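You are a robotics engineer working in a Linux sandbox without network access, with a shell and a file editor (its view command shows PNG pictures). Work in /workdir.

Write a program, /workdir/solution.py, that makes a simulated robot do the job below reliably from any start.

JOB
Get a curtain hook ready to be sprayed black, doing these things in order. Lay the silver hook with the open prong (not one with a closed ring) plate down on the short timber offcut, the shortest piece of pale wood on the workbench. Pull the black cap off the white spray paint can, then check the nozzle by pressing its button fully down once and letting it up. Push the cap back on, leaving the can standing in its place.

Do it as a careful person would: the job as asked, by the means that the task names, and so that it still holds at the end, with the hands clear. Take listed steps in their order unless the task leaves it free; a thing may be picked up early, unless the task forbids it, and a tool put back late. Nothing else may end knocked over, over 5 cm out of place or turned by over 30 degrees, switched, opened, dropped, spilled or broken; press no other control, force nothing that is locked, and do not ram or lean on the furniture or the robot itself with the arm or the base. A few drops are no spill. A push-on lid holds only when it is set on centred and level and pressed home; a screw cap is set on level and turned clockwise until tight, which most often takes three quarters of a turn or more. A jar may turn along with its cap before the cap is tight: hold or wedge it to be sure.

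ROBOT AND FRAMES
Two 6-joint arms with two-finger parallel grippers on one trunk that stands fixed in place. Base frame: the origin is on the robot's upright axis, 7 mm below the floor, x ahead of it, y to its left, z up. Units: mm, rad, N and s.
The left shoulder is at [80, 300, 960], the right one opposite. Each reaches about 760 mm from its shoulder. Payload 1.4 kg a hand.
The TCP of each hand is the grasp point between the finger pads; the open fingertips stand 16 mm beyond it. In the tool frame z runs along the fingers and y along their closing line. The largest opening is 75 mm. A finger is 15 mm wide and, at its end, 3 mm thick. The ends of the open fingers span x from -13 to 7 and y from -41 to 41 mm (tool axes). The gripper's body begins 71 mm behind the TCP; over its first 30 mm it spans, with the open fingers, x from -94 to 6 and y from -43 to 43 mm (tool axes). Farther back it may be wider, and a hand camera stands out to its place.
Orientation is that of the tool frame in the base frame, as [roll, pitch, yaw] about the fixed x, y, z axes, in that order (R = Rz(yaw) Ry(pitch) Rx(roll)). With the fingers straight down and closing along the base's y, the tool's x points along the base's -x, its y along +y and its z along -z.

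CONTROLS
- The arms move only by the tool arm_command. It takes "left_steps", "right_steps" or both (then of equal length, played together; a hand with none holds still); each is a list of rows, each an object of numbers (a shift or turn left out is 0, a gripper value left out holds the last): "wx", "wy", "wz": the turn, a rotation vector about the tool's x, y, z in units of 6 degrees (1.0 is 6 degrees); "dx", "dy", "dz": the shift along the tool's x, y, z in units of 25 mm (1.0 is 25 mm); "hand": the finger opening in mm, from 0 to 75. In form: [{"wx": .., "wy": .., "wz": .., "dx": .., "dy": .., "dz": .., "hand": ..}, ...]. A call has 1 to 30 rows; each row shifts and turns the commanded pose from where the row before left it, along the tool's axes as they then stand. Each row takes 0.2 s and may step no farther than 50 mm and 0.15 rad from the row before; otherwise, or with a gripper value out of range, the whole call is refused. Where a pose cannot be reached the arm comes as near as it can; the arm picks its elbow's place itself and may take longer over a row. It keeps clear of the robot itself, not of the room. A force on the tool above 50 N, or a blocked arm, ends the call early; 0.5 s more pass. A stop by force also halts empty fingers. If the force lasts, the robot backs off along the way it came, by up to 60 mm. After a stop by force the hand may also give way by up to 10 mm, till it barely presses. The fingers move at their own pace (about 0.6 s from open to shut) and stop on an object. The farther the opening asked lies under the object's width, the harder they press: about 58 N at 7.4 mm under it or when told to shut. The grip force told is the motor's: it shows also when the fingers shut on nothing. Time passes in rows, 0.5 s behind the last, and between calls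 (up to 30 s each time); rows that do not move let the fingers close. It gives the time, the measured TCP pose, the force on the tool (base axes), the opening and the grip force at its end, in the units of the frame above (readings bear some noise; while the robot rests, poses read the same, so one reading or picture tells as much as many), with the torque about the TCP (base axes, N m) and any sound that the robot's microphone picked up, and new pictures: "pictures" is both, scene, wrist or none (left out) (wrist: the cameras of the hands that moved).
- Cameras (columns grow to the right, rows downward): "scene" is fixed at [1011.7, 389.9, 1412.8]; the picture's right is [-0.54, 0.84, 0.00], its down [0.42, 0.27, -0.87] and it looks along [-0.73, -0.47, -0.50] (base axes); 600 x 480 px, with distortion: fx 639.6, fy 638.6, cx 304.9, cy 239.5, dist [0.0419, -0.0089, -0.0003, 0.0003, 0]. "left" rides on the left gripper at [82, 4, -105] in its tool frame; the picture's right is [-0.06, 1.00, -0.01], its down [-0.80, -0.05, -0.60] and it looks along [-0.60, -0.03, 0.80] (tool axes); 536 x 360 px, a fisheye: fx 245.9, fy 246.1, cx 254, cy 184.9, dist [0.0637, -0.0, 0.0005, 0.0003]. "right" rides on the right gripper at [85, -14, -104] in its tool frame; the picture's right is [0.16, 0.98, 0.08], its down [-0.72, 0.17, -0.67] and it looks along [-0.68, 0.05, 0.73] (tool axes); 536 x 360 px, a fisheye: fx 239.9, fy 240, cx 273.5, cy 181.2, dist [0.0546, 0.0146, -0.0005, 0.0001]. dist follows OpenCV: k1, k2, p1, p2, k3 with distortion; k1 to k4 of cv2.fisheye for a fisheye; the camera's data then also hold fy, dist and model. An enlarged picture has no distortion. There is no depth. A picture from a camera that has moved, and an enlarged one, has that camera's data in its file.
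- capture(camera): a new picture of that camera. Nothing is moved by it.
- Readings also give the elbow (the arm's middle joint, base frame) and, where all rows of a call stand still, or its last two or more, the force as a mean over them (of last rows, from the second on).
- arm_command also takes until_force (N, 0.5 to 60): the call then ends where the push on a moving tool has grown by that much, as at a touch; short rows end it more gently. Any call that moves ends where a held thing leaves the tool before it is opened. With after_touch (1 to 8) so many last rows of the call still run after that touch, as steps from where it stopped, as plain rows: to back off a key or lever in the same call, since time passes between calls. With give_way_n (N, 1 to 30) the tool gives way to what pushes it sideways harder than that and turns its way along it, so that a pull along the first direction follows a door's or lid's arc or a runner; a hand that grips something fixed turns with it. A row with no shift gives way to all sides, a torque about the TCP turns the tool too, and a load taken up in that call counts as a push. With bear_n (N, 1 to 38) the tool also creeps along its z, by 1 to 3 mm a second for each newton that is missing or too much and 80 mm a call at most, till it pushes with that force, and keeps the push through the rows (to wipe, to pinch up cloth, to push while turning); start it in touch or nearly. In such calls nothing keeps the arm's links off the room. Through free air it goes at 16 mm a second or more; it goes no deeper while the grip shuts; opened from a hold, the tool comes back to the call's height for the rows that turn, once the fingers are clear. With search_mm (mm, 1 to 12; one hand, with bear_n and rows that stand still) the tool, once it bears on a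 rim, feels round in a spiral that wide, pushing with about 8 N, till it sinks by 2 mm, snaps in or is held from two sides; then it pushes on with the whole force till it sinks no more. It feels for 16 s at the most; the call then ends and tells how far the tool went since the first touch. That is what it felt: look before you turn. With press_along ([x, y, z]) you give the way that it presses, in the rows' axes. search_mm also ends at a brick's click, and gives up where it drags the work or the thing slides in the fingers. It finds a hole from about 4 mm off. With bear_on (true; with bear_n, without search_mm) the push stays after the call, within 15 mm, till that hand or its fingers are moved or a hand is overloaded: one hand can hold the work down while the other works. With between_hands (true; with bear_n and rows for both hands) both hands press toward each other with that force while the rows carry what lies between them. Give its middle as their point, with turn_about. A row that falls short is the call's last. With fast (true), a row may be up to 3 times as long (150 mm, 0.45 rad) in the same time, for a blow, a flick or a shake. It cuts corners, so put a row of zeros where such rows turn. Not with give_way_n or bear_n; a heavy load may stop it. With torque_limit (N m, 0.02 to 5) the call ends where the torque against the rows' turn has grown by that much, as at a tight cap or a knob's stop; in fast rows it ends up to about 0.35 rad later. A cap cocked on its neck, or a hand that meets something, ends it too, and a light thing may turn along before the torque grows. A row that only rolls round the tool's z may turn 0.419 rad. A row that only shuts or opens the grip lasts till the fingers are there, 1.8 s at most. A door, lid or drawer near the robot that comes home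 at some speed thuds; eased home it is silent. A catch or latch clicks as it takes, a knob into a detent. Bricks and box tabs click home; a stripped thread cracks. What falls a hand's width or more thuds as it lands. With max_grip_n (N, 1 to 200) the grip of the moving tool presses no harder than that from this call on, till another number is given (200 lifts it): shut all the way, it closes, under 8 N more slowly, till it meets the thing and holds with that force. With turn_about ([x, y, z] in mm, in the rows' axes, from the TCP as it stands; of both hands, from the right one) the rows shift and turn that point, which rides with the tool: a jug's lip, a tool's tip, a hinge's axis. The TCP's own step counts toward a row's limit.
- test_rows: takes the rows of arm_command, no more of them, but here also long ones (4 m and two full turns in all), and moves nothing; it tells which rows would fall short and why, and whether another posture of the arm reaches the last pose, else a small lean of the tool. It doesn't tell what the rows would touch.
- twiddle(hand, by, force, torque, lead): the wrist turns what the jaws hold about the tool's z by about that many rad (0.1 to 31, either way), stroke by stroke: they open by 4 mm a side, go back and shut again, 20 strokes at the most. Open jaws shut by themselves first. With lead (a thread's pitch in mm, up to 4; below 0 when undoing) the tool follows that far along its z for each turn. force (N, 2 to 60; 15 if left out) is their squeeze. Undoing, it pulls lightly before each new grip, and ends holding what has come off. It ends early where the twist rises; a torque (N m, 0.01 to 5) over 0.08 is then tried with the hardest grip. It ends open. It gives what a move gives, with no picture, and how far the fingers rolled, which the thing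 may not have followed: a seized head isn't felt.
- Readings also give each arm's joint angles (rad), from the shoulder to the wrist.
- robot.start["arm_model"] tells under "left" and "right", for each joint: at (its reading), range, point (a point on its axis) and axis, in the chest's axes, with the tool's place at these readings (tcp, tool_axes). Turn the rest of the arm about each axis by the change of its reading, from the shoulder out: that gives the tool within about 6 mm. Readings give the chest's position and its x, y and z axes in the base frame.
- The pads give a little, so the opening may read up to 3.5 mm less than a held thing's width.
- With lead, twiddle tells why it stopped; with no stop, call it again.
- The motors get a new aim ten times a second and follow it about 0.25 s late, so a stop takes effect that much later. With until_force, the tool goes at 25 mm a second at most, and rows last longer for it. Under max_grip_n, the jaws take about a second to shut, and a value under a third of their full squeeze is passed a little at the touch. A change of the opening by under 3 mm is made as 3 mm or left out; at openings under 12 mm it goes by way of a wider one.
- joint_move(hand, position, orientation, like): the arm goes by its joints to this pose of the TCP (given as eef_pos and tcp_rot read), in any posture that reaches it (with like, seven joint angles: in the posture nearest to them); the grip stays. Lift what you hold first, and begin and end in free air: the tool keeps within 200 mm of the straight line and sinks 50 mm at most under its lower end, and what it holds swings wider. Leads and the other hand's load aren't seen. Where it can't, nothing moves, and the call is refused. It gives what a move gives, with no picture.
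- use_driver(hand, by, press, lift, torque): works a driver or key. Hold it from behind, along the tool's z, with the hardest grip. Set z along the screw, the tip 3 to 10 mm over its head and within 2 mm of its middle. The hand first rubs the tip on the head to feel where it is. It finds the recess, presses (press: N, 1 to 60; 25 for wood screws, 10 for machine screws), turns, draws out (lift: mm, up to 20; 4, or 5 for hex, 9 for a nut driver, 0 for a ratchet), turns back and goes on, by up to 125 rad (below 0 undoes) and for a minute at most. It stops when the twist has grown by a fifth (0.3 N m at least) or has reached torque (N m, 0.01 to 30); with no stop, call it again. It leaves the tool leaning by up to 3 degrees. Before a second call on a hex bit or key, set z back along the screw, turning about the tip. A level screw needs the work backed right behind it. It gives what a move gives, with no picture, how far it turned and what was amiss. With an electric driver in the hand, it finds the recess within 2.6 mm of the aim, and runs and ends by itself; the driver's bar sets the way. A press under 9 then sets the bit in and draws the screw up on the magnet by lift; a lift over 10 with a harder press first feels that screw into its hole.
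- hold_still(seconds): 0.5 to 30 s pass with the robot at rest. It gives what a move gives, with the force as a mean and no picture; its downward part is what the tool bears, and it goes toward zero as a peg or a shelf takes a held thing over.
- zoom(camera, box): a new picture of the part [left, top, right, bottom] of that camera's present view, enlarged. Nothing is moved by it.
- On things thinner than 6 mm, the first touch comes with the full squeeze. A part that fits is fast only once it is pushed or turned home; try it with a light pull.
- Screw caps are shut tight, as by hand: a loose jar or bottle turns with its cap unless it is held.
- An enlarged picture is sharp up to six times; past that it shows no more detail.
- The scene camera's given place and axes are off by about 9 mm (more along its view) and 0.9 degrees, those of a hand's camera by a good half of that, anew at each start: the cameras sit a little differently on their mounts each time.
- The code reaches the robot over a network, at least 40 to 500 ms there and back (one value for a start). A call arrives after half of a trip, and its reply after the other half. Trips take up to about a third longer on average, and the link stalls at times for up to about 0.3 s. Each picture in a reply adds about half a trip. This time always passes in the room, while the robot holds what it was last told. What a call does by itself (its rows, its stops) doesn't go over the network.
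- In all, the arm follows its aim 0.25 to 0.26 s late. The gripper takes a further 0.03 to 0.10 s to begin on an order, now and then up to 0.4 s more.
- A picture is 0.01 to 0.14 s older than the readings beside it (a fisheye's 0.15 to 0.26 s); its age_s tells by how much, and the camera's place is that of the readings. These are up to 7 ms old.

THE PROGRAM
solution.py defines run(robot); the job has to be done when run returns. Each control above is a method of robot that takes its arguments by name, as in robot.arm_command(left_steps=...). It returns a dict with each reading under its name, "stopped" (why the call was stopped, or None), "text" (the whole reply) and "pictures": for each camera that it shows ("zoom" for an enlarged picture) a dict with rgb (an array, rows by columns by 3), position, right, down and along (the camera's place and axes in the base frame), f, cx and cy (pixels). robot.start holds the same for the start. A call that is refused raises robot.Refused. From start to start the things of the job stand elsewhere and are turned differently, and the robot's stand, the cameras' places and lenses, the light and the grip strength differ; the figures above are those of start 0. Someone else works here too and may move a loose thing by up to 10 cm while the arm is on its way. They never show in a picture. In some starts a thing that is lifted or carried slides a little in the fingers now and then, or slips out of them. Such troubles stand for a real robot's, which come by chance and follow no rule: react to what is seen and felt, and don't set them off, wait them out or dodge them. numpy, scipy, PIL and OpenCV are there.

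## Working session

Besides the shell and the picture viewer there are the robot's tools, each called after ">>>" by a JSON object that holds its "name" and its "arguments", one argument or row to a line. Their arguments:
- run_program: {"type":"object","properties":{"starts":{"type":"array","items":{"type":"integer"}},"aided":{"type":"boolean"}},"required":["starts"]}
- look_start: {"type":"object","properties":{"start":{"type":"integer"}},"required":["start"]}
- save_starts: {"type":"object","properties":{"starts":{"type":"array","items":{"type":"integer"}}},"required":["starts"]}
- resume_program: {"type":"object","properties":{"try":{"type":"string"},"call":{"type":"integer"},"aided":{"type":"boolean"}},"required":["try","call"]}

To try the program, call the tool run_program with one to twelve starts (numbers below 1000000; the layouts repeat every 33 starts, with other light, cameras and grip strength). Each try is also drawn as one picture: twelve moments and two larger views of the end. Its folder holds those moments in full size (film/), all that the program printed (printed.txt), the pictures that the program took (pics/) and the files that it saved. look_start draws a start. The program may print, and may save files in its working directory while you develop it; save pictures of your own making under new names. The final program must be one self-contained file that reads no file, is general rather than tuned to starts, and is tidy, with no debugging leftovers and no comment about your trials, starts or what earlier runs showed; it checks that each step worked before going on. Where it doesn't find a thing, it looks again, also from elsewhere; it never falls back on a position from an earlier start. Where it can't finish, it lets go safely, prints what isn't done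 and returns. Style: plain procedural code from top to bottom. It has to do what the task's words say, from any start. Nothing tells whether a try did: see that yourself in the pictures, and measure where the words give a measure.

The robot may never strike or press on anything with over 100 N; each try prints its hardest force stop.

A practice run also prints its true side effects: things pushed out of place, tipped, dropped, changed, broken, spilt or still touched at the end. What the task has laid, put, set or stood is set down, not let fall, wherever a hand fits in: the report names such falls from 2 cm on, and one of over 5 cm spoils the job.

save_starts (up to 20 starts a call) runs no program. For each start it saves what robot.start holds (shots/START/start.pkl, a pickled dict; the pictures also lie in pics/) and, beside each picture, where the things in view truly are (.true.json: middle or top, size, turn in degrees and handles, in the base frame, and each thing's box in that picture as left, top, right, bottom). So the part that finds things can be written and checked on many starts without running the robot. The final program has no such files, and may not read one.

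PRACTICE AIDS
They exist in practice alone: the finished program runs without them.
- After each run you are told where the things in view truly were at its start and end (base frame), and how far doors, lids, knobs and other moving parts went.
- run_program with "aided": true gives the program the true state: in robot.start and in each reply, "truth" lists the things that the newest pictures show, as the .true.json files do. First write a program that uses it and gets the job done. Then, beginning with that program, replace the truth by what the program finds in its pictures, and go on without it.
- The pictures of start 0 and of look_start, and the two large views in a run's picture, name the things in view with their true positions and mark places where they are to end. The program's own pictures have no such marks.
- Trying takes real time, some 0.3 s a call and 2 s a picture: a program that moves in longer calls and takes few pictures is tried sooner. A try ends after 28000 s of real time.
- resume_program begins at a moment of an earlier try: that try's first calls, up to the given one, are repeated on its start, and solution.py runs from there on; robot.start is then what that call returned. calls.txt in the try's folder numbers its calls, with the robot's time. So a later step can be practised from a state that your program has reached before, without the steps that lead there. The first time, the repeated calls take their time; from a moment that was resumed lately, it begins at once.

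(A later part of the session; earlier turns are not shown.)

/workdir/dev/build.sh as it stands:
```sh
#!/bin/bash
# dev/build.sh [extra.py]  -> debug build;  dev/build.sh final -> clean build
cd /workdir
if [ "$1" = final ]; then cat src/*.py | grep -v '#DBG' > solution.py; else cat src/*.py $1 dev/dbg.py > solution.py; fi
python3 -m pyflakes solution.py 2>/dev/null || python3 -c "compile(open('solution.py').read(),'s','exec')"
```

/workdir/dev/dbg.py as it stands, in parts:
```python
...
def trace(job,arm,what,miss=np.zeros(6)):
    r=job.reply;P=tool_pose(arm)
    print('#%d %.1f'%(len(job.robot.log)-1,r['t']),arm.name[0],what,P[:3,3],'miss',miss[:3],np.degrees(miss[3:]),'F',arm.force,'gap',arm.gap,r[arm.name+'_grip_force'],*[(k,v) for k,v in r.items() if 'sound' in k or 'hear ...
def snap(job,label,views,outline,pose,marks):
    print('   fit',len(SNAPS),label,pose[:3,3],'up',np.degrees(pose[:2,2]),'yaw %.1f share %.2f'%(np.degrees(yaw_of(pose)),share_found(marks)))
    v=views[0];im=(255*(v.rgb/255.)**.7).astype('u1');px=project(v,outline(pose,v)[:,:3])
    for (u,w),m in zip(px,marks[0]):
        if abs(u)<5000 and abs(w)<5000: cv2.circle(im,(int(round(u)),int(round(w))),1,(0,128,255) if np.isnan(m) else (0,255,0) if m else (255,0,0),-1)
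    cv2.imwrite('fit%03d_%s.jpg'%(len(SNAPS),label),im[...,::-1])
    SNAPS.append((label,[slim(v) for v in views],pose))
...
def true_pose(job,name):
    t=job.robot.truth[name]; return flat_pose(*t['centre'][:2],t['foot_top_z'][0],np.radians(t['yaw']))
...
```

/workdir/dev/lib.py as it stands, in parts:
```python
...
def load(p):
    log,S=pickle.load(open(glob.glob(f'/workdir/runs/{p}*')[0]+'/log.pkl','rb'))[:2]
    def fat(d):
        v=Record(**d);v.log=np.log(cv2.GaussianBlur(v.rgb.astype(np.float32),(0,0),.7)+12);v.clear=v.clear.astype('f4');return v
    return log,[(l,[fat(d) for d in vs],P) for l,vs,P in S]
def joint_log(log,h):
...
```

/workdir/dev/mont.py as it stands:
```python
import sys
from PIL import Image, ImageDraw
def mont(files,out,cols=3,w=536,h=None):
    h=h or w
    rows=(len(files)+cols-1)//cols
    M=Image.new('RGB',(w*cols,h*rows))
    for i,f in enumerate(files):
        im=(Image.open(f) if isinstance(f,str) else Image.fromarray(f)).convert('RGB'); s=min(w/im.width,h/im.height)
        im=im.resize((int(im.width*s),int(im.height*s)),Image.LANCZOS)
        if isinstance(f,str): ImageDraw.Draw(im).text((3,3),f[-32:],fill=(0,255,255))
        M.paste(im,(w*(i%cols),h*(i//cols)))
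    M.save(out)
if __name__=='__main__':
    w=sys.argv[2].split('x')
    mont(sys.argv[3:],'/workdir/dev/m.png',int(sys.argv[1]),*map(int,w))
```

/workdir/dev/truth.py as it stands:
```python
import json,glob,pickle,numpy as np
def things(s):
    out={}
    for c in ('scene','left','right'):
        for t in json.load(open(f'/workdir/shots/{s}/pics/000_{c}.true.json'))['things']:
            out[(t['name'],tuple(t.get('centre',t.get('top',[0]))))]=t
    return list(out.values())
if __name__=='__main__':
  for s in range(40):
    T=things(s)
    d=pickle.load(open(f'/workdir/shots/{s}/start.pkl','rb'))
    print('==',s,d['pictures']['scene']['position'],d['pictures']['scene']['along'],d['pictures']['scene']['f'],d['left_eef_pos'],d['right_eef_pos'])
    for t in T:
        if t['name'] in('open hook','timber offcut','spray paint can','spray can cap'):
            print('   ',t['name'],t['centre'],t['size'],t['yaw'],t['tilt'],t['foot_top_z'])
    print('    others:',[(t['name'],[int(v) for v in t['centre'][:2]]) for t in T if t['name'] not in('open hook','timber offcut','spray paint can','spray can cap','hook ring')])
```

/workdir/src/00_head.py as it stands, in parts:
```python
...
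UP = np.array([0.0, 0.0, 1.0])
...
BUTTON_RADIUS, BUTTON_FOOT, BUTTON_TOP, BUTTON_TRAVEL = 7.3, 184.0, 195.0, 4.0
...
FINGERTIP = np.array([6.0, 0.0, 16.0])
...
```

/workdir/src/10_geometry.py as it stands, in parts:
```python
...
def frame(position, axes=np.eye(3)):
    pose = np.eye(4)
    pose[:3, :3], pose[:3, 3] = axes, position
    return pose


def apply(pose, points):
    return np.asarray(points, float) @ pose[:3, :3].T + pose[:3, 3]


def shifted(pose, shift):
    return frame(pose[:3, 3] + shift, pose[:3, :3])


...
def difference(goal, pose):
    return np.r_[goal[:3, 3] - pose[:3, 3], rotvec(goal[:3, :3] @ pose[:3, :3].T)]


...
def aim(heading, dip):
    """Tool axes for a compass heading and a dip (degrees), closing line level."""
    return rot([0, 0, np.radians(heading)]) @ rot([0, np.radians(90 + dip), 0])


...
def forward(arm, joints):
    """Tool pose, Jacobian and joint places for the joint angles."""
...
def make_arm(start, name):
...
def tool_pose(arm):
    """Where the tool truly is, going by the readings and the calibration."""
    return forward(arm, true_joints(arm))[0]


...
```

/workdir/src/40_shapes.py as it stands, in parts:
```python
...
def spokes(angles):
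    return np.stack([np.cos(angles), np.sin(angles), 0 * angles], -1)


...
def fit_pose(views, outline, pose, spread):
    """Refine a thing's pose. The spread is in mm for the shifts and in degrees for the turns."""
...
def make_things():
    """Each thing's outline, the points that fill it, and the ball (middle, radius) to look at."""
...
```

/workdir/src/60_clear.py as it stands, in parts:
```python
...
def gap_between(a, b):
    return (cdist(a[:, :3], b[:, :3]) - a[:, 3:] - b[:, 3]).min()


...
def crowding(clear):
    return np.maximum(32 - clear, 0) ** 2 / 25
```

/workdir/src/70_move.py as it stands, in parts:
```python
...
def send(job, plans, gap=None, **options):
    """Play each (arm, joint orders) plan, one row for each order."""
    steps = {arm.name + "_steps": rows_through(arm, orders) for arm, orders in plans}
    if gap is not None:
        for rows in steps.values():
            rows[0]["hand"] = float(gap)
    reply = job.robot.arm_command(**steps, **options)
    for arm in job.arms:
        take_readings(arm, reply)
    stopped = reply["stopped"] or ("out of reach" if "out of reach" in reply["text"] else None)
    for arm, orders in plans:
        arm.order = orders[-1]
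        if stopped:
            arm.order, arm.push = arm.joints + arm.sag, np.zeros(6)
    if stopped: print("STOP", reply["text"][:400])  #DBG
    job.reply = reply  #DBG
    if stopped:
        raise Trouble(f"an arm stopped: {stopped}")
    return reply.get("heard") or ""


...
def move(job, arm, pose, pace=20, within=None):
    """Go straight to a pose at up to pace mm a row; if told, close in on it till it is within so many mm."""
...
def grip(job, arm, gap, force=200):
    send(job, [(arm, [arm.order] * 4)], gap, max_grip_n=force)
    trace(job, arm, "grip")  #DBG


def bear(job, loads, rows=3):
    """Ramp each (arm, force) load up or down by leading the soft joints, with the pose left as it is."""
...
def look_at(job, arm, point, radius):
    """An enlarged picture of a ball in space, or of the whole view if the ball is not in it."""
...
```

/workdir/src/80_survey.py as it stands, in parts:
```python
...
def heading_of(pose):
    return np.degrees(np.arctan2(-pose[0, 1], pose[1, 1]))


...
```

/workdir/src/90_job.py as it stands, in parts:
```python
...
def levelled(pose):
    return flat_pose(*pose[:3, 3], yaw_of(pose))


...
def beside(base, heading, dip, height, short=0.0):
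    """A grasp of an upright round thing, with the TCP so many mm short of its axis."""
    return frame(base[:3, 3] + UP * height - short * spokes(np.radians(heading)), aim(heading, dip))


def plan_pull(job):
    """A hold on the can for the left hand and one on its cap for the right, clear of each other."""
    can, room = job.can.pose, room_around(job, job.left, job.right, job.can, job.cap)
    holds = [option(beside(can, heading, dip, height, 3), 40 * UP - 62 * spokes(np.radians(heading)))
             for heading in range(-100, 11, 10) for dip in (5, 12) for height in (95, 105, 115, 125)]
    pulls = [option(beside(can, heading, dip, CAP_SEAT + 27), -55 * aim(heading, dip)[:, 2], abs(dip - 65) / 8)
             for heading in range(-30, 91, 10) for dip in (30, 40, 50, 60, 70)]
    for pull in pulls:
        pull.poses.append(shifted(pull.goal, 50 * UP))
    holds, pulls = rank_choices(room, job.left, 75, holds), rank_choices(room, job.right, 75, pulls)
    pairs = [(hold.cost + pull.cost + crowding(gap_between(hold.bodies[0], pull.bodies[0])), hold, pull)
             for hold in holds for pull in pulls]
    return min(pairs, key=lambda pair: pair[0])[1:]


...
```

View /workdir/dev/m.png

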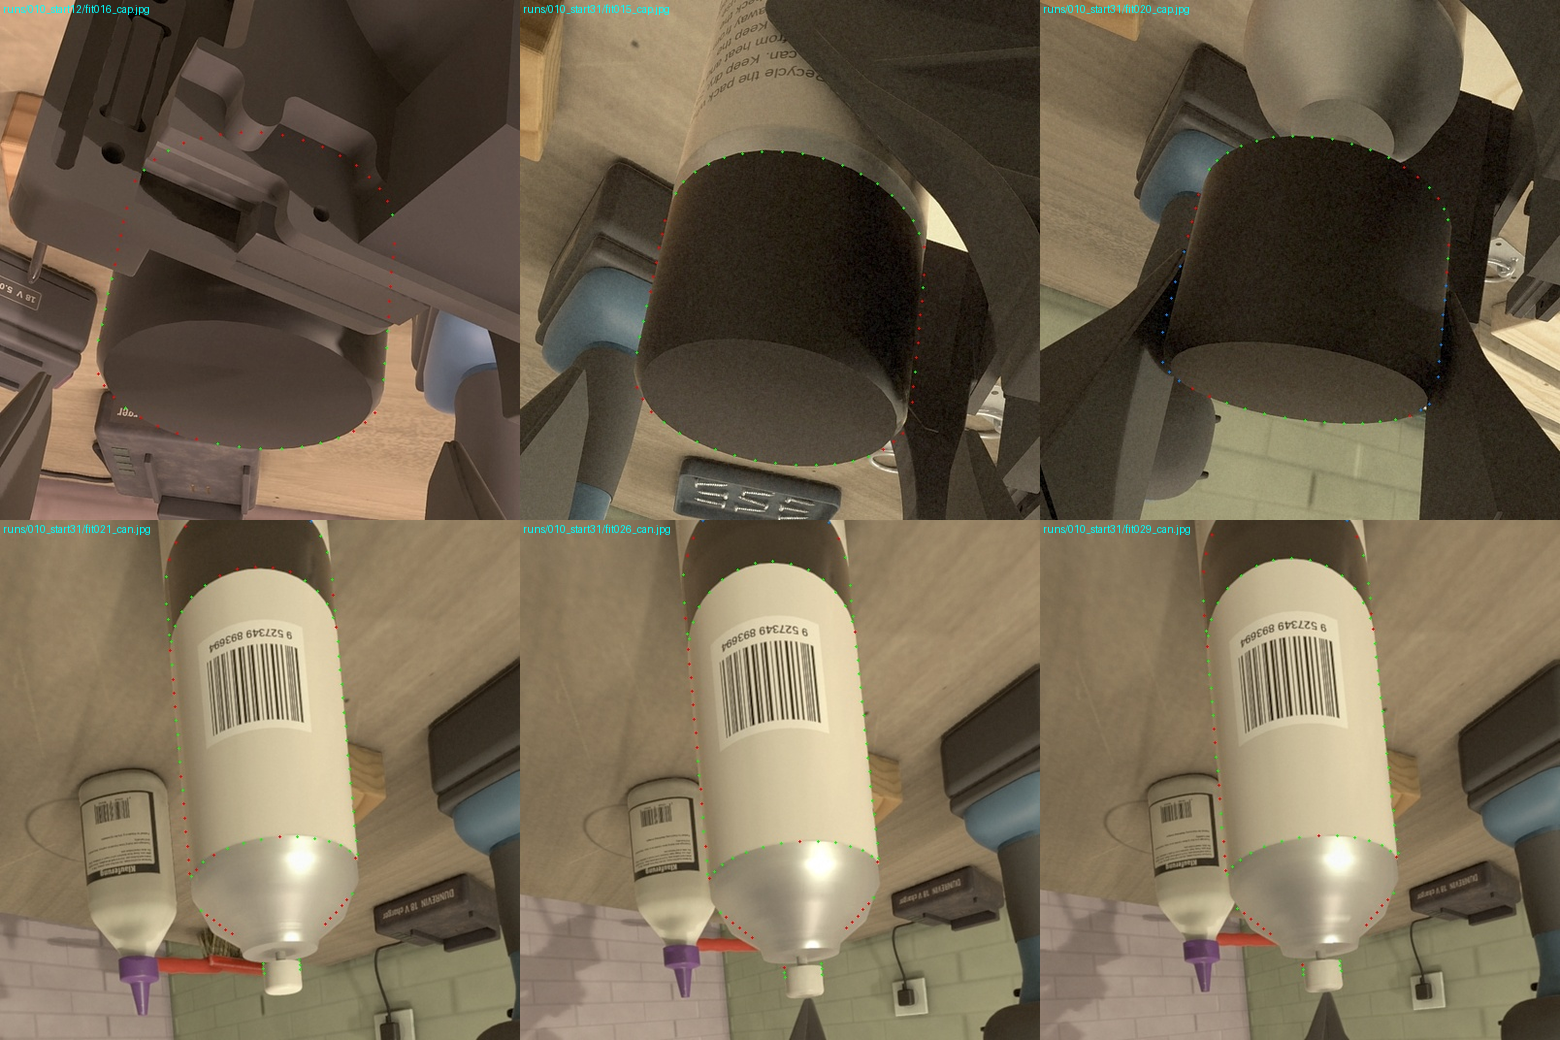

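View /workdir/runs/010_start31/film.png

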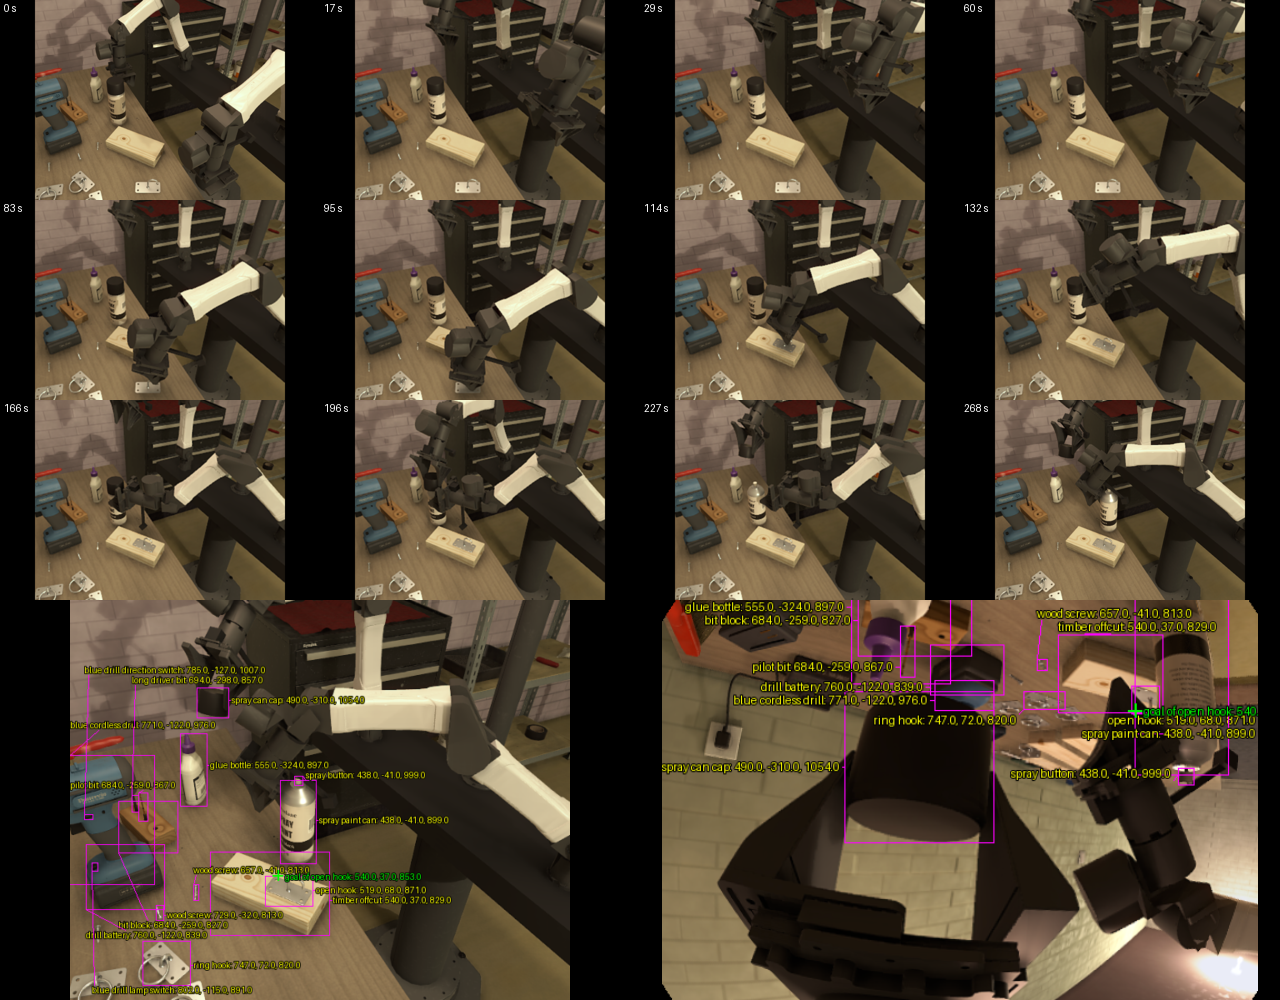

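```bash
cd /workdir
python3 - <<'E'
import re
p='src/90_job.py';s=open(p).read()
s=s.replace('''    pairs = [(hold.cost + pull.cost + crowding(gap_between(hold.bodies[0], pull.bodies[0])), hold, pull)
             for hold in holds for pull in pulls]
''','''    pairs = [(hold.cost + pull.cost + crowding(gap_between(hold.bodies[0], pull.bodies[0]))
              + max(85 - heading_of(pull.goal) + heading_of(hold.goal), 0) ** 2 / 60, hold, pull)
             for hold in holds for pull in pulls]
''')
open(p,'w').write(s)
E
cat > dev/exp2.py <<'E'


PRESS_SPOT = np.array([6.0, 0.0, -6.0])
def tr(job):
    T=job.robot.truth
    return [(t["centre"], t["tilt"]) for t in map(T.get, ("spray paint can", "spray can cap")) if t], T.get("spray button", {}).get("now")

def peek(job, arm):
    P=job.can.pose
    view = look_at(job, arm, apply(P, 165*UP), 55)
    pose, marks = fit_pose([view], job.can.outline, P, [3,3,3,.3,.3,0])
    snap(job, "peek", [view], job.can.outline, pose, marks)
    return pose

def press_button(job):
    left, right, can = job.left, job.right, job.can
    peek(job, right)
    h=heading_of(tool_pose(right))
    move(job, right, shifted(tool_pose(right), 20*UP))
    move(job, right, beside(can.pose, h, 40, 255, 60)); peek(job, right)
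    move(job, right, beside(can.pose, h, 30, 255, 130)); peek(job, right)
    top = apply(levelled(can.pose), BUTTON_TOP * UP)
    heading = heading_of(tool_pose(left))
    axes = aim(heading, 3)
    goal = frame(top - axes @ PRESS_SPOT, axes)
    grip(job, left, 0)
    peek(job, left)
    move(job, left, shifted(goal, 18*UP-60*spokes(np.radians(heading))), 12, 2); peek(job, left)
    move(job, left, shifted(goal, 12*UP), 12, 1.5); peek(job, left)
    move(job, left, shifted(goal, 0*UP), 8); peek(job, left)
    for force in [4, 8, 11, 14, 17, 20, 23, 26, 29, 32]:
        bear(job, [(left, -force * UP)])
        pose = peek(job, left)
        peek(job, right)
        trace(job, left, "press %d" % force); print("tip %d"%force, apply(np.linalg.inv(pose) @ tool_pose(left), PRESS_SPOT), tr(job)[1]); print("   ", tr(job))
    bear(job, [(left, 0 * UP)])
    trace(job, left, "off")
    move(job, left, shifted(goal, 20*UP), 12)
    move(job, left, shifted(goal, 30*UP-130*spokes(np.radians(heading))), 12)
E
dev/build.sh dev/exp2.py
```

```text
(no output)
```

>>> {"name": "run_program", "arguments": {
  "starts": [31,12],
  "aided": true
}}

```text
start 31: the program ran to its end; ended at 174 s after 83 calls; force stops 0; side effects: spray can is still touched; picture: runs/011_start31/film.png
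truly, at the start (base frame, mm): open hook middle [577.0, 197.0, 833.0], turned 150.0 degrees; timber offcut middle [540.0, 37.0, 829.0], turned 123.0 degrees; spray paint can middle [531.0, -137.0, 899.0], turned 102.0 degrees; glue bottle middle [555.0, -324.0, 897.0], turned 49.0 degrees; spray can cap middle [531.0, -137.0, 993.0], turned 102.0 degrees; pilot bit middle [684.0, -259.0, 867.0], turned -77.0 degrees; bit block middle [684.0, -259.0, 827.0], turned -77.0 degrees; long driver bit middle [694.0, -298.0, 857.0], turned -77.0 degrees; ring hook middle [734.0, 166.0, 820.0], turned -99.0 degrees; wood screw middle [657.0, -41.0, 813.0], turned -33.0 degrees; hook ring middle [756.0, 163.0, 815.0], turned to -7.0 degrees (shut -7.0, open 187.0); drill battery middle [760.0, -122.0, 839.0], turned -89.0 degrees; ring hook middle [747.0, 72.0, 820.0], turned -71.0 degrees; blue cordless drill middle [771.0, -122.0, 976.0], turned -89.0 degrees; drill battery middle [798.0, -452.0, 839.0], turned -131.0 degrees; wood screw middle [729.0, -32.0, 813.0], turned 168.0 degrees
truly, at the end (base frame, mm): open hook middle [520.0, 68.0, 871.0], turned 123.0 degrees; timber offcut middle [540.0, 37.0, 829.0], turned 123.0 degrees; spray paint can middle [531.0, -137.0, 899.0], turned 102.0 degrees; spray can cap middle [531.0, -137.0, 993.0], turned 102.0 degrees; wood screw middle [657.0, -41.0, 813.0], turned -33.0 degrees; glue bottle middle [555.0, -324.0, 897.0], turned 49.0 degrees; pilot bit middle [684.0, -259.0, 867.0], turned -77.0 degrees; bit block middle [684.0, -259.0, 827.0], turned -77.0 degrees; long driver bit middle [694.0, -298.0, 857.0], turned -77.0 degrees; drill battery middle [760.0, -122.0, 839.0], turned -89.0 degrees; blue cordless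 drill middle [771.0, -122.0, 976.0], turned -89.0 degrees; wood screw middle [729.0, -32.0, 813.0], turned 168.0 degrees; blue drill direction switch middle [785.0, -127.0, 1007.0], slid to 5.0 (shut -5.0, open 5.0); blue drill speed switch middle [778.0, -122.0, 1085.0], slid to 0.0 (shut 0.0, open 13.0); blue drill lamp switch middle [802.0, -115.0, 891.0], slid to 0.0 (shut 0.0, open 13.0); blue drill trigger middle [807.0, -122.0, 984.0], slid to -0.0 (shut 0.0, open 9.0)
truly, parts that move: hook ring turns from -7 (shut) to 187 (open) degrees: -7 at the start, -7 to -7 on the way, -7 at the end; blue drill direction switch slides from -5 (shut) to 5 (open) mm: 5 at the start, 5 to 5 on the way, 5 at the end; blue drill lamp switch slides from 0 (shut) to 13 (open) mm: 0 at the start, 0 to 0 on the way, 0 at the end; blue drill speed switch slides from 0 (shut) to 13 (open) mm: 0 at the start, 0 to 0 on the way, 0 at the end; blue drill trigger slides from 0 (shut) to 9 (open) mm: -0 at the start, -0 to -0 on the way, -0 at the end; hook ring turns from -7 (shut) to 187 (open) degrees: -7 at the start, -7 to -7 on the way, -7 at the end; hook ring turns from -7 (shut) to 187 (open) degrees: -7 at the start, -7 to -7 on the way, -7 at the end; hook ring turns from -7 (shut) to 187 (open) degrees: -7 at the start, -7 to -7 on the way, -7 at the end
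3096 1257 651
hook laid True
Traceback (most recent call last):
<run_path>.Trouble: the cap is not where it should be

cpu 23 calls 84

start 12: the program ran to its end; ended at 243 s after 140 calls; force stops 0; side effects: spray can/cap is still touched; spray button is still touched; picture: runs/011_start12/film.png
truly, at the start (base frame, mm): open hook middle [583.0, 76.0, 823.0], turned -31.0 degrees; timber offcut middle [537.0, -43.0, 819.0], turned -172.0 degrees; spray paint can middle [556.0, -262.0, 889.0], turned 14.0 degrees; spray can cap middle [556.0, -262.0, 983.0], turned 14.0 degrees; glue bottle middle [533.0, -452.0, 887.0], turned -170.0 degrees; long driver bit middle [691.0, -383.0, 847.0], turned -104.0 degrees; pilot bit middle [701.0, -344.0, 857.0], turned -104.0 degrees; bit block middle [701.0, -344.0, 817.0], turned -104.0 degrees; ring hook middle [741.0, 128.0, 810.0], turned -90.0 degrees; drill battery middle [763.0, -161.0, 830.0], turned -88.0 degrees; wood screw middle [724.0, -76.0, 803.0], turned 43.0 degrees; hook ring middle [764.0, 128.0, 806.0], turned to -7.0 degrees (shut -7.0, open 187.0); blue cordless drill middle [774.0, -161.0, 967.0], turned -88.0 degrees; blue drill direction switch middle [788.0, -165.0, 997.0], slid to 5.0 (shut -5.0, open 5.0); blue drill lamp switch middle [805.0, -153.0, 881.0], slid to 0.0 (shut 0.0, open 13.0); two-by-four middle [782.0, 493.0, 819.0], turned -93.0 degrees
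truly, at the end (base frame, mm): open hook middle [539.0, -47.0, 861.0], turned 7.0 degrees; timber offcut middle [537.0, -43.0, 819.0], turned -172.0 degrees; spray paint can middle [556.0, -260.0, 890.0], turned 14.0 degrees; spray button middle [556.0, -261.0, 989.0], slid to -0.0 (shut 0.0, open 4.0); spray can cap middle [467.0, -358.0, 1049.0], turned 13.0 degrees; glue bottle middle [533.0, -452.0, 887.0], turned -170.0 degrees; pilot bit middle [701.0, -344.0, 857.0], turned -104.0 degrees; blue cordless drill middle [774.0, -161.0, 967.0], turned -88.0 degrees; long driver bit middle [691.0, -383.0, 847.0], turned -104.0 degrees; bit block middle [701.0, -344.0, 817.0], turned -104.0 degrees; blue drill direction switch middle [788.0, -165.0, 997.0], slid to 5.0 (shut -5.0, open 5.0); blue drill speed switch middle [781.0, -161.0, 1076.0], slid to 0.0 (shut 0.0, open 13.0); blue drill trigger middle [810.0, -160.0, 975.0], slid to -0.0 (shut 0.0, open 9.0); drill battery middle [763.0, -161.0, 830.0], turned -88.0 degrees; blue drill lamp switch middle [805.0, -153.0, 881.0], slid to 0.0 (shut 0.0, open 13.0); blue drill clutch collar middle [856.0, -158.0, 1040.0], turned to 120.0 degrees (shut 0.0, open 300.0)
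truly, parts that move: hook ring turns from -7 (shut) to 187 (open) degrees: -7 at the start, -7 to -7 on the way, -7 at the end; blue drill direction switch slides from -5 (shut) to 5 (open) mm: 5 at the start, 5 to 5 on the way, 5 at the end; blue drill lamp switch slides from 0 (shut) to 13 (open) mm: 0 at the start, 0 to 0 on the way, 0 at the end; blue drill trigger slides from 0 (shut) to 9 (open) mm: -0 at the start, -0 to -0 on the way, -0 at the end; blue drill speed switch slides from 0 (shut) to 13 (open) mm: 0 at the start, 0 to 0 on the way, 0 at the end; hook ring turns from -7 (shut) to 187 (open) degrees: -7 at the start, -7 to -7 on the way, -7 at the end; hook ring turns from -7 (shut) to 187 (open) degrees: -7 at the start, -7 to -7 on the way, -7 at the end; hook ring turns from -7 (shut) to 187 (open) degrees: -7 at the start, -7 to -7 on the way, -7 at the end
3.1  -2.5 191.5] 0.3
tip 14 [ -2.8  -2.7 190.9] 0.9
tip 17 [ -2.7  -2.8 189.6] 1.7
STOP t: 242.8
left_eef_pos: [550.4, -272.2, 1018.3]
left_tcp_rot: [-1.014, 1.508, -1.737]
left_contact_force: [-10.6, 14.2, 2.3]
left_mean force: [-0.29, -0.74, 18.49]
left_moment: [-0.11, -0.09, 0.1]
left_finger_gap: 0.0
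left_grip_force: 31.0
left_joint angles: [0.899, 1.155, 0.0, 0.703, -0.323, 1.749, 0.047]
left_elbow: [222.9, 95.0, 1066.0]
right_eef_pos: [467.8, -360.1, 1056.0]
right_tcp_rot: [-3.1
Traceback (most recent call last):
<run_path>.Trouble: an arm stopped: stopped in row 5 (left hand): the arm was blocked (hand on something outside); the commanded pose is now the measured one

cpu 26 calls 141
```

```bash
cd /workdir && sed -n '/plan hold/,$p' runs/011_start12/trace.txt | cut -c1-200 | grep -v "^  File\|^    [a-z~]" | tail -75; python3 - <<'E'
import sys;sys.path.insert(0,'dev')
from lib import *
log,S=load('011_start12');print(log[-1][2]['text'])
E
sed -n '/plan hold/,$p' runs/011_start31/trace.txt | cut -c1-200 | grep "plan\|cap"
```

```text
#96 189.4 r pull [ 555.  -257.4  983.7] miss [0. 0. 0.] [0. 0. 0.] F [-3.8 -0.4 -3.3] gap 66.9 49.9
#97 191.1 l pull 5 [ 552.6 -259.8  912.4] miss [0. 0. 0.] [0. 0. 0.] F [-1.7  0.7  8.5] gap 65.7 49.4
#97 191.1 r pull [ 554.9 -257.4  983.7] miss [0. 0. 0.] [0. 0. 0.] F [-3.8 -0.7 -3.6] gap 66.9 50.0
#98 192.6 l pull 7 [ 552.4 -260.1  911.2] miss [0. 0. 0.] [0. 0. 0.] F [-0.8 -0.3 11. ] gap 65.7 50.0
#98 192.6 r pull [ 555.2 -257.3  984.2] miss [0. 0. 0.] [0. 0. 0.] F [-5.  -0.5 -5.4] gap 66.9 49.9
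#99 194.2 l pull 9 [ 552.2 -259.8  909. ] miss [0. 0. 0.] [0. 0. 0.] F [-1.2  0.9 11.7] gap 65.7 49.7 ('heard', 'pop')
#99 194.2 r pull [ 555.5 -256.8  987. ] miss [0. 0. 0.] [0. 0. 0.] F [-2.3 -0.9 -5.6] gap 66.9 50.1 ('heard', 'pop')
#100 195.8 l pull 11 [ 551.8 -259.8  907.2] miss [0. 0. 0.] [0. 0. 0.] F [ 0.3 -1.6 14.1] gap 65.7 49.7
#100 195.8 r pull [ 572.4 -250.1 1017.4] miss [0. 0. 0.] [0. 0. 0.] F [ 7.7 -1.   2.1] gap 66.9 50.0
popped at 11
#102 200.9 r move [ 553.8 -254.6 1027.9] miss [ 1.4 -3.   5.6] [ 0.  -0.9 -0.5] F [-6.4  1.  -3.3] gap 66.9 50.2
   fit 21 cap [ 553.9 -253.1  996.8] up [1.9 1.6] yaw 0.5 share 0.61
#104 202.7 l grip [ 553.8 -258.7  917.3] miss [0. 0. 0.] [0. 0. 0.] F [-6.4  7.6  1.2] gap 74.9 0.1
#105 206.2 l move [ 506.8 -218.3  948.9] miss [-0.5 -0.5  8.4] [-0.9 -0.6 -0. ] F [ 4.3 -5.8 -1.5] gap 74.9 0.0
   fit 22 peek [ 552.  -257.8  804.5] up [1.1 0.2] yaw -0.0 share 0.41
#107 208.1 r move [ 552.  -254.7 1041.7] miss [1.9 0.1 6.2] [ 0.  -1.1  0.1] F [-12.    2.6  -6.3] gap 66.9 49.9
#108 210.4 r move [ 512.2 -303.  1051.4] miss [ 1.2 -3.   6.2] [ 0.1 -1.4 -0.3] F [ 5.1 -1.1  1.7] gap 66.9 50.2
   fit 23 peek [ 552.1 -258.8  803. ] up [1.1 0.3] yaw -0.0 share 0.40
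#110 213.2 r move [ 466.5 -356.  1052.2] miss [ 2.  -3.8  5.4] [-0.  -1.6  0.1] F [ 1.2 -1.1 -0.6] gap 66.9 50.0
   fit 24 peek [ 552.5 -259.9  800.8] up [0.9 0.3] yaw -0.0 share 0.45
#112 215.1 l grip [ 506.4 -218.3  949.5] miss [0. 0. 0.] [0. 0. 0.] F [ 4.6 -5.4 -1.7] gap 0.0 31.4
   fit 25 peek [ 550.8 -260.1  802.1] up [1.1 0.2] yaw -0.0 share 0.60
#114 218.6 l move [ 511.3 -225.8 1012.3] miss [-0.3  0.5  9. ] [-0.4 -0.6  0.1] F [-0.8  1.3 -2.7] gap 0.0 31.5
#115 220.2 l move [ 511.6 -226.3 1016.2] miss [-0.6  1.   5.1] [-0.2 -0.4  0.2] F [-0.3  0.3 -1.5] gap 0.0 31.3
#116 221.6 l move [ 511.8 -226.  1016.5] miss [-0.8  0.7  4.8] [-0.5 -0.1  0.1] F [ 5.1 -5.5 -1. ] gap 0.0 31.2
#117 222.9 l move [ 511.3 -225.8 1019.8] miss [-0.3  0.5  1.5] [-0.3  0.   0.1] F [ 4.6 -5.6 -0.4] gap 0.0 31.7
   fit 26 peek [ 551.  -260.1  803.2] up [1.1 0.3] yaw -0.0 share 0.57
#119 226.1 l move [ 555.9 -263.  1023. ] miss [ 0.8 -1.1 -7.7] [ 0.4  0.6 -0.3] F [-1.6  0.8  0.6] gap 0.0 31.0
#120 227.7 l move [ 555.8 -263.5 1018.7] miss [ 0.9 -0.6 -3.4] [ 0.1  0.3 -0. ] F [-7.4  7.5 -0.7] gap 0.0 31.8
#121 229.0 l move [ 556.1 -263.4 1016.9] miss [ 0.7 -0.7 -1.6] [-0.   0.2 -0. ] F [-6.6  6.7  0.2] gap 0.0 32.1
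   fit 27 peek [ 551.6 -259.5  801.3] up [1.2 0.3] yaw -0.0 share 0.60
#123 231.2 l move [ 556.7 -264.5 1007.5] miss [ 0.   0.4 -4.2] [-0.2  0.1  0.1] F [-3.1  4.3  1.9] gap 0.0 31.2
   fit 28 peek [ 551.9 -259.8  802.8] up [1.1 0.2] yaw -0.0 share 0.58
   fit 29 peek [ 552.3 -260.3  800.7] up [1.1 0.3] yaw -0.0 share 0.57
   fit 30 peek [ 552.8 -260.4  800.5] up [1.1 0.2] yaw -0.0 share 0.43
#127 232.9 l press 4 [ 557.6 -265.5 1004.9] miss [0. 0. 0.] [0. 0. 0.] F [-1.6  1.   5.4] gap 0.0 31.2
tip 4 [ -3.4  -2.  198.4] -0.0
    ([([557.0, -262.0, 890.0], 0), ([467.0, -357.0, 1050.0], 19)], -0.0)
   fit 31 peek [ 551.  -259.4  802.2] up [1.3 0.3] yaw -0.0 share 0.52
   fit 32 peek [ 552.5 -260.   800.2] up [1.1 0.2] yaw -0.0 share 0.41
#130 234.8 l press 8 [ 556.8 -264.8  999.3] miss [0. 0. 0.] [0. 0. 0.] F [-3.6  4.2  8.3] gap 0.0 31.6
tip 8 [ -3.2  -2.3 191.4] -0.0
    ([([557.0, -261.0, 889.0], 0), ([467.0, -357.0, 1050.0], 19)], -0.0)
   fit 33 peek [ 550.4 -259.2  799.1] up [1.2 0.3] yaw -0.0 share 0.50
   fit 34 peek [ 552.3 -259.9  800.3] up [1.  0.2] yaw -0.0 share 0.46
#133 236.7 l press 11 [ 556.1 -264.9  996.3] miss [0. 0. 0.] [0. 0. 0.] F [-1.4  0.8 11.1] gap 0.0 31.4
tip 11 [ -3.1  -2.5 191.5] 0.3
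    ([([557.0, -261.0, 889.0], 0), ([467.0, -357.0, 1050.0], 19)], 0.3)
   fit 35 peek [ 549.9 -259.   797.4] up [1.2 0.3] yaw -0.0 share 0.50
   fit 36 peek [ 552.5 -260.   800.4] up [1.  0.3] yaw -0.0 share 0.47
#136 238.6 l press 14 [ 555.8 -265.   993.9] miss [0. 0. 0.] [0. 0. 0.] F [-0.8  0.2 13. ] gap 0.0 31.1
tip 14 [ -2.8  -2.7 190.9] 0.9
    ([([557.0, -261.0, 889.0], 0), ([467.0, -357.0, 1050.0], 19)], 0.9)
   fit 37 peek [ 549.  -259.1  794.9] up [1.2 0.2] yaw -0.0 share 0.45
   fit 38 peek [ 552.6 -259.9  800.4] up [1.  0.3] yaw -0.0 share 0.51
#139 240.5 l press 17 [ 554.9 -265.4  990. ] miss [0. 0. 0.] [0. 0. 0.] F [-2.   1.6 15.8] gap 0.0 31.2
tip 17 [ -2.7  -2.8 189.6] 1.7
    ([([557.0, -261.0, 889.0], 0), ([467.0, -357.0, 1050.0], 19)], 1.7)
STOP t: 242.8
left_eef_pos: [550.4, -272.2, 1018.3]
left_tcp_rot: [-1.014, 1.508, -1.737]
left_contact_force: [-10.6, 14.2, 2.3]
left_mean force: [-0.29, -0.74, 18.49]
left_moment: [-0.11, -0.09, 0.1]
left_finger_gap: 0.0
left_grip_force: 31.0
left_joint angles: [0.899, 1.155, 0.0, 0.703, -0.323, 1.749, 0.047]
left_elbow: [222.9, 95.0, 1066.0]
right_eef_pos: [467.8, -360.1, 1056.0]
right_tcp_rot: [-3.1
Traceback (most recent call last):
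<run_path>.Trouble: an arm stopped: stopped in row 5 (left hand): the arm was blocked (hand on something outside); the commanded pose is now the measured one

cpu 26 calls 141
t: 242.8
left_eef_pos: [550.4, -272.2, 1018.3]
left_tcp_rot: [-1.014, 1.508, -1.737]
left_contact_force: [-10.6, 14.2, 2.3]
left_mean force: [-0.29, -0.74, 18.49]
left_moment: [-0.11, -0.09, 0.1]
left_finger_gap: 0.0
left_grip_force: 31.0
left_joint angles: [0.899, 1.155, 0.0, 0.703, -0.323, 1.749, 0.047]
left_elbow: [222.9, 95.0, 1066.0]
right_eef_pos: [467.8, -360.1, 1056.0]
right_tcp_rot: [-3.138, 1.042, -2.269]
right_contact_force: [-0.8, 1.6, -1.6]
right_mean force: [1.42, -0.14, -0.06]
right_moment: [-0.02, -0.03, -0.01]
right_finger_gap: 66.9
right_grip_force: 49.5
right_joint angles: [-0.435, 0.237, 0.0, 1.461, 1.021, 0.586, -1.077]
right_elbow: [134.0, -335.0, 1216.9]
left joints allow a turn about the tool's z of: [2.094, -1.92]
chest position: [-0.1, -0.0, 960.0]
chest axes: [[1.0, 0.0, 0.0], [0.0, 1.0, 0.0], [0.0, 0.0, 1.0]]
heard: click
stops so far: 1
stopped in row 5 (left hand): the arm was blocked (hand on something outside); the commanded pose is now the measured one
   plan hold [ 525.4 -126.2  920.1] heading -60 dip 5 clear 20 cost 6
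   plan pull 15 [ 526.9 -128.8  991.6] heading 30 dip 60 clear 201 cost 4
   fit 15 cap [ 527.4 -129.1  969.3] up [-0.3 -0. ] yaw 0.0 share 0.61
   fit 16 cap [ 527.2 -128.6  969.2] up [-0.3 -0. ] yaw 0.0 share 0.59
   fit 17 cap [ 528.3 -128.3  969. ] up [-0.2 -0. ] yaw 0.0 share 0.34
    pull_cap(job)
  File "solution.py", line 1146, in pull_cap
    close_in(job, right, cap, pull, least=0.4)
<run_path>.Trouble: the cap is not where it should be
```

```bash
cd /workdir && python3 - <<'E'
import sys;sys.path.insert(0,'dev')
from lib import *
np.set_printoptions(precision=3)
log,S=load('011_start12')
a=make_arm(log[0][2],'left')
print(a.points, a.tool[:3,3], a.limits.T)
for i,Q,q,tau in joint_log(log,'left')[-7:]:
    print(i,Q[-1]-q,difference(forward(a,Q[-1])[0],forward(a,q)[0]),tau, log[i][2].get('heard'))
    print('   next vs this', q)
E
python3 dev/mont.py 4 400 runs/011_start31/fit017_cap.jpg runs/011_start12/fit0{16,20}_cap.jpg runs/011_start12/fit0{22,23,24,25,26,27,31,37,38}_peek.jpg && echo ok
```

```text
[[  59.9  300.   919.1]
 [  79.9  299.9  960. ]
 [ 198.6  299.2 1195.8]
 [ 440.9  297.8 1125.6]
 [ 480.7  297.6 1051.7]
 [ 441.3  298.1 1016.3]] [397.8 299.6 885.1] [[-2.583 -1.536  0.035 -1.536  0.035 -2.059]
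 [ 3.019  2.059  3.054  1.536  3.107  2.059]]
123 [-0.003  0.015  0.013 -0.017 -0.003 -0.001] [  1.74    0.132 -13.251   0.009   0.006  -0.001] [-0.386 -1.595 -0.592 -0.087  0.228 -0.086] None
   next vs this [ 0.895  1.174  0.618 -0.198  1.756  0.045]
125 [-0.004  0.045  0.028  0.105 -0.004 -0.001] [ -3.461   7.885 -70.857   0.139   0.111  -0.001] [ 0.387 -3.993 -2.499 -1.138 -0.042 -0.011] None
   next vs this [ 0.896  1.18   0.627 -0.226  1.757  0.046]
128 [-0.005  0.091  0.023  0.216 -0.004 -0.004] [ -11.16    19.231 -125.462    0.26     0.205    0.001] [ 0.018 -6.333 -3.745 -1.675  0.131 -0.048] None
   next vs this [ 0.898  1.171  0.657 -0.243  1.756  0.048]
131 [-0.005  0.119  0.035  0.284 -0.    -0.001] [ -20.017   31.043 -163.904    0.342    0.273    0.005] [ 0.309 -8.139 -5.286 -2.495  0.02  -0.013] None
   next vs this [ 0.898  1.171  0.662 -0.24   1.752  0.045]
134 [-0.006  0.139  0.066  0.339 -0.001 -0.002] [ -31.05    46.178 -201.047    0.426    0.339    0.005] [ 0.285 -9.554 -6.315 -3.039  0.013 -0.022] None
   next vs this [ 0.899  1.178  0.65  -0.225  1.752  0.047]
137 [-0.006  0.165  0.076  0.407  0.003 -0.005] [ -43.849   62.756 -232.697    0.51     0.401    0.007] [  0.388 -11.699  -7.597  -3.637  -0.003  -0.002] None
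   next vs this [ 0.899  1.179  0.658 -0.224  1.747  0.05 ]
140 [-0.006  0.214  0.051  0.574  0.002 -0.003] [ -59.98    81.918 -285.811    0.658    0.523    0.006] [  0.429 -13.675  -9.249  -4.585  -0.041   0.096] click
   next vs this [ 0.898  1.157  0.701 -0.321  1.746  0.048]
ok
```

View /workdir/dev/m.png

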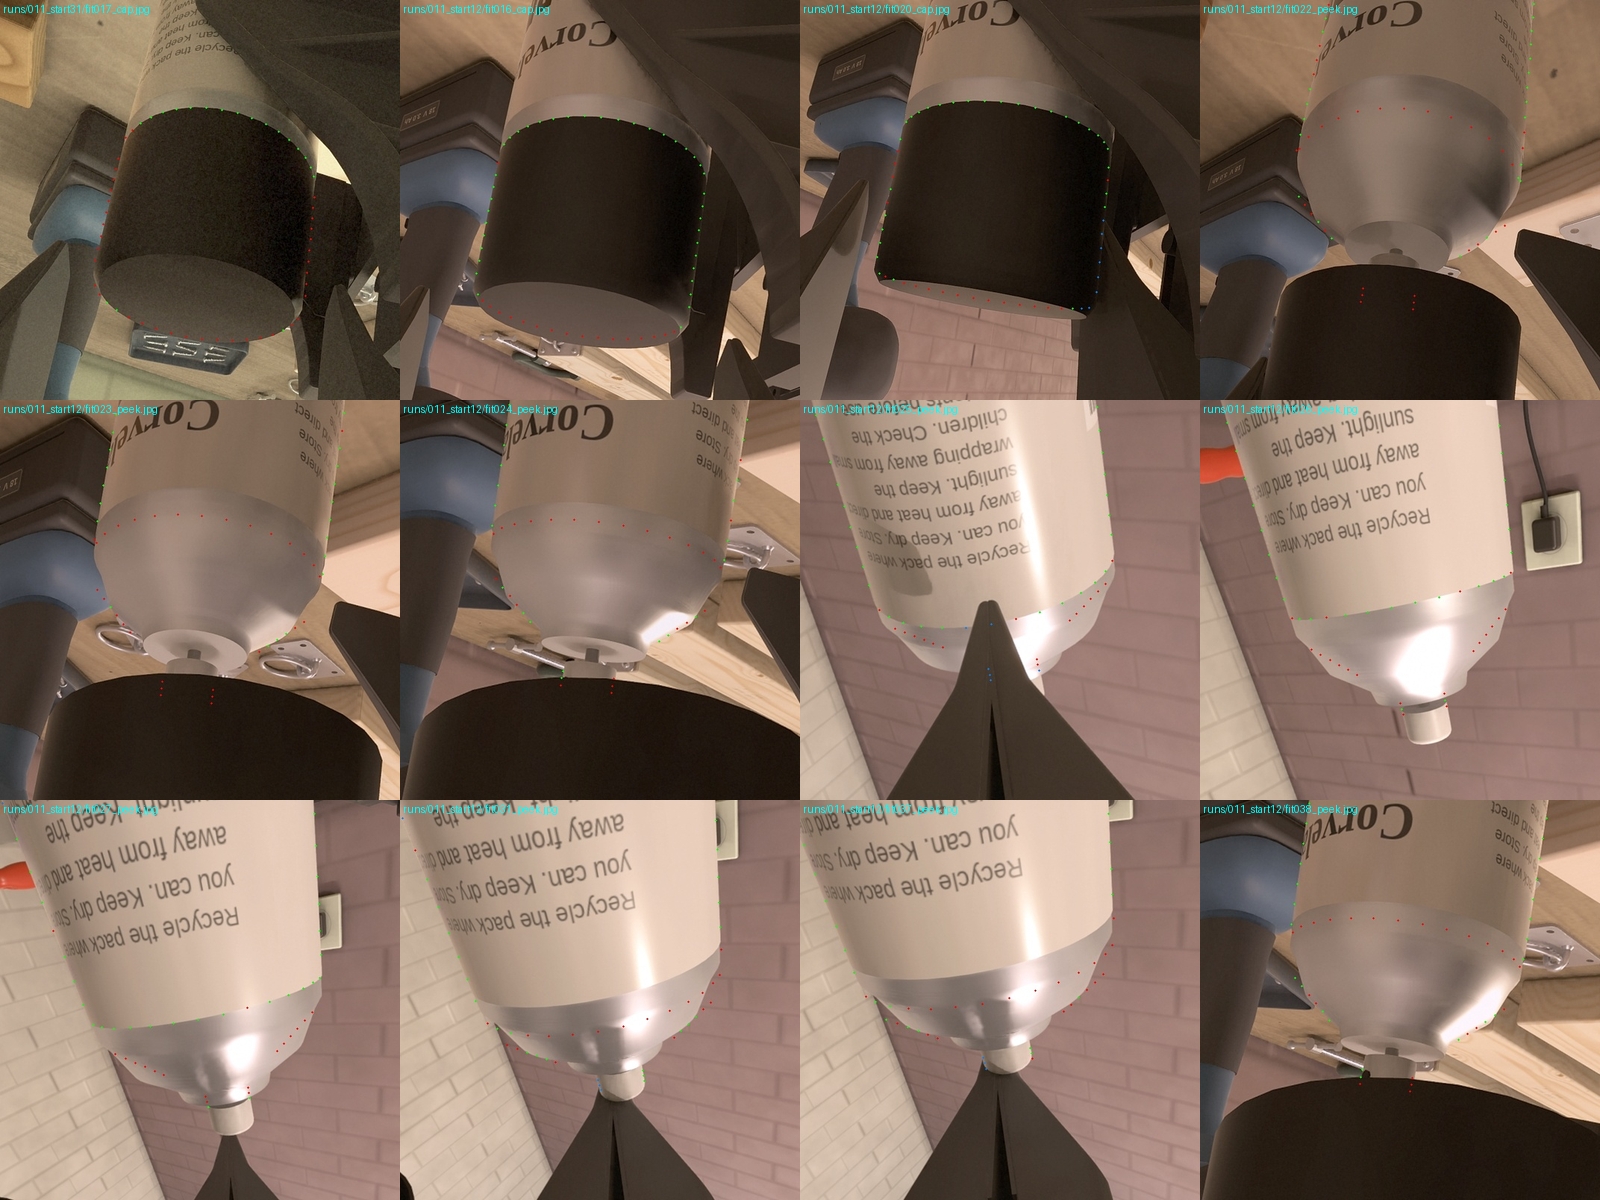

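```bash
cd /workdir
cat > dev/exp3.py <<'E'


def run(robot):
    left, right = make_arm(robot.start, "left"), make_arm(robot.start, "right")
    job = Record(robot=robot, left=left, right=right, arms=[left, right], **make_things())
    P=true_pose(job,'timber offcut'); top=P[:3,3]+38*UP
    arm=left
    move(job, arm, shifted(tool_pose(arm), 120*UP)); grip(job, arm, 0)
    for dip in (80, 55, 40, 25):
        axes=aim(-30,dip); goal=frame(top+[-10,15,0]-axes@FINGERTIP, axes)
        move(job, arm, shifted(goal, 80*UP), 30); move(job, arm, shifted(goal, -25*UP), 12)
        move(job, arm, shifted(tool_pose(arm), -2*UP), 12)
        try:
            for force in range(6, 47, 2):
                q=arm.joints
                bear(job, [(arm, -force*UP)])
                d=difference(forward(arm,arm.order)[0],forward(arm,arm.joints)[0])
                last=(dip, force, np.round(1000*(arm.order-arm.joints)), round(np.linalg.norm(d[:3])), round(np.linalg.norm(d[3:]),2), arm.force, tool_pose(arm)[:3,3])
                print("  ",*last)
            bear(job, [(arm, 0*UP)])
        except Trouble as e:
            print(e)
        print(*last)
        move(job, arm, shifted(goal, 80*UP), 20)
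E
sed -i 's/if stopped: print("STOP", reply\["text"\]\[:400\])/if stopped: print("STOP", reply["text"][-200:].replace("\\n", " | "))/' src/70_move.py; grep -n STOP src/70_move.py; dev/build.sh dev/exp3.py
```

```text
30:    if stopped: print("STOP", reply["text"][-200:].replace("\n", " | "))  #DBG
```

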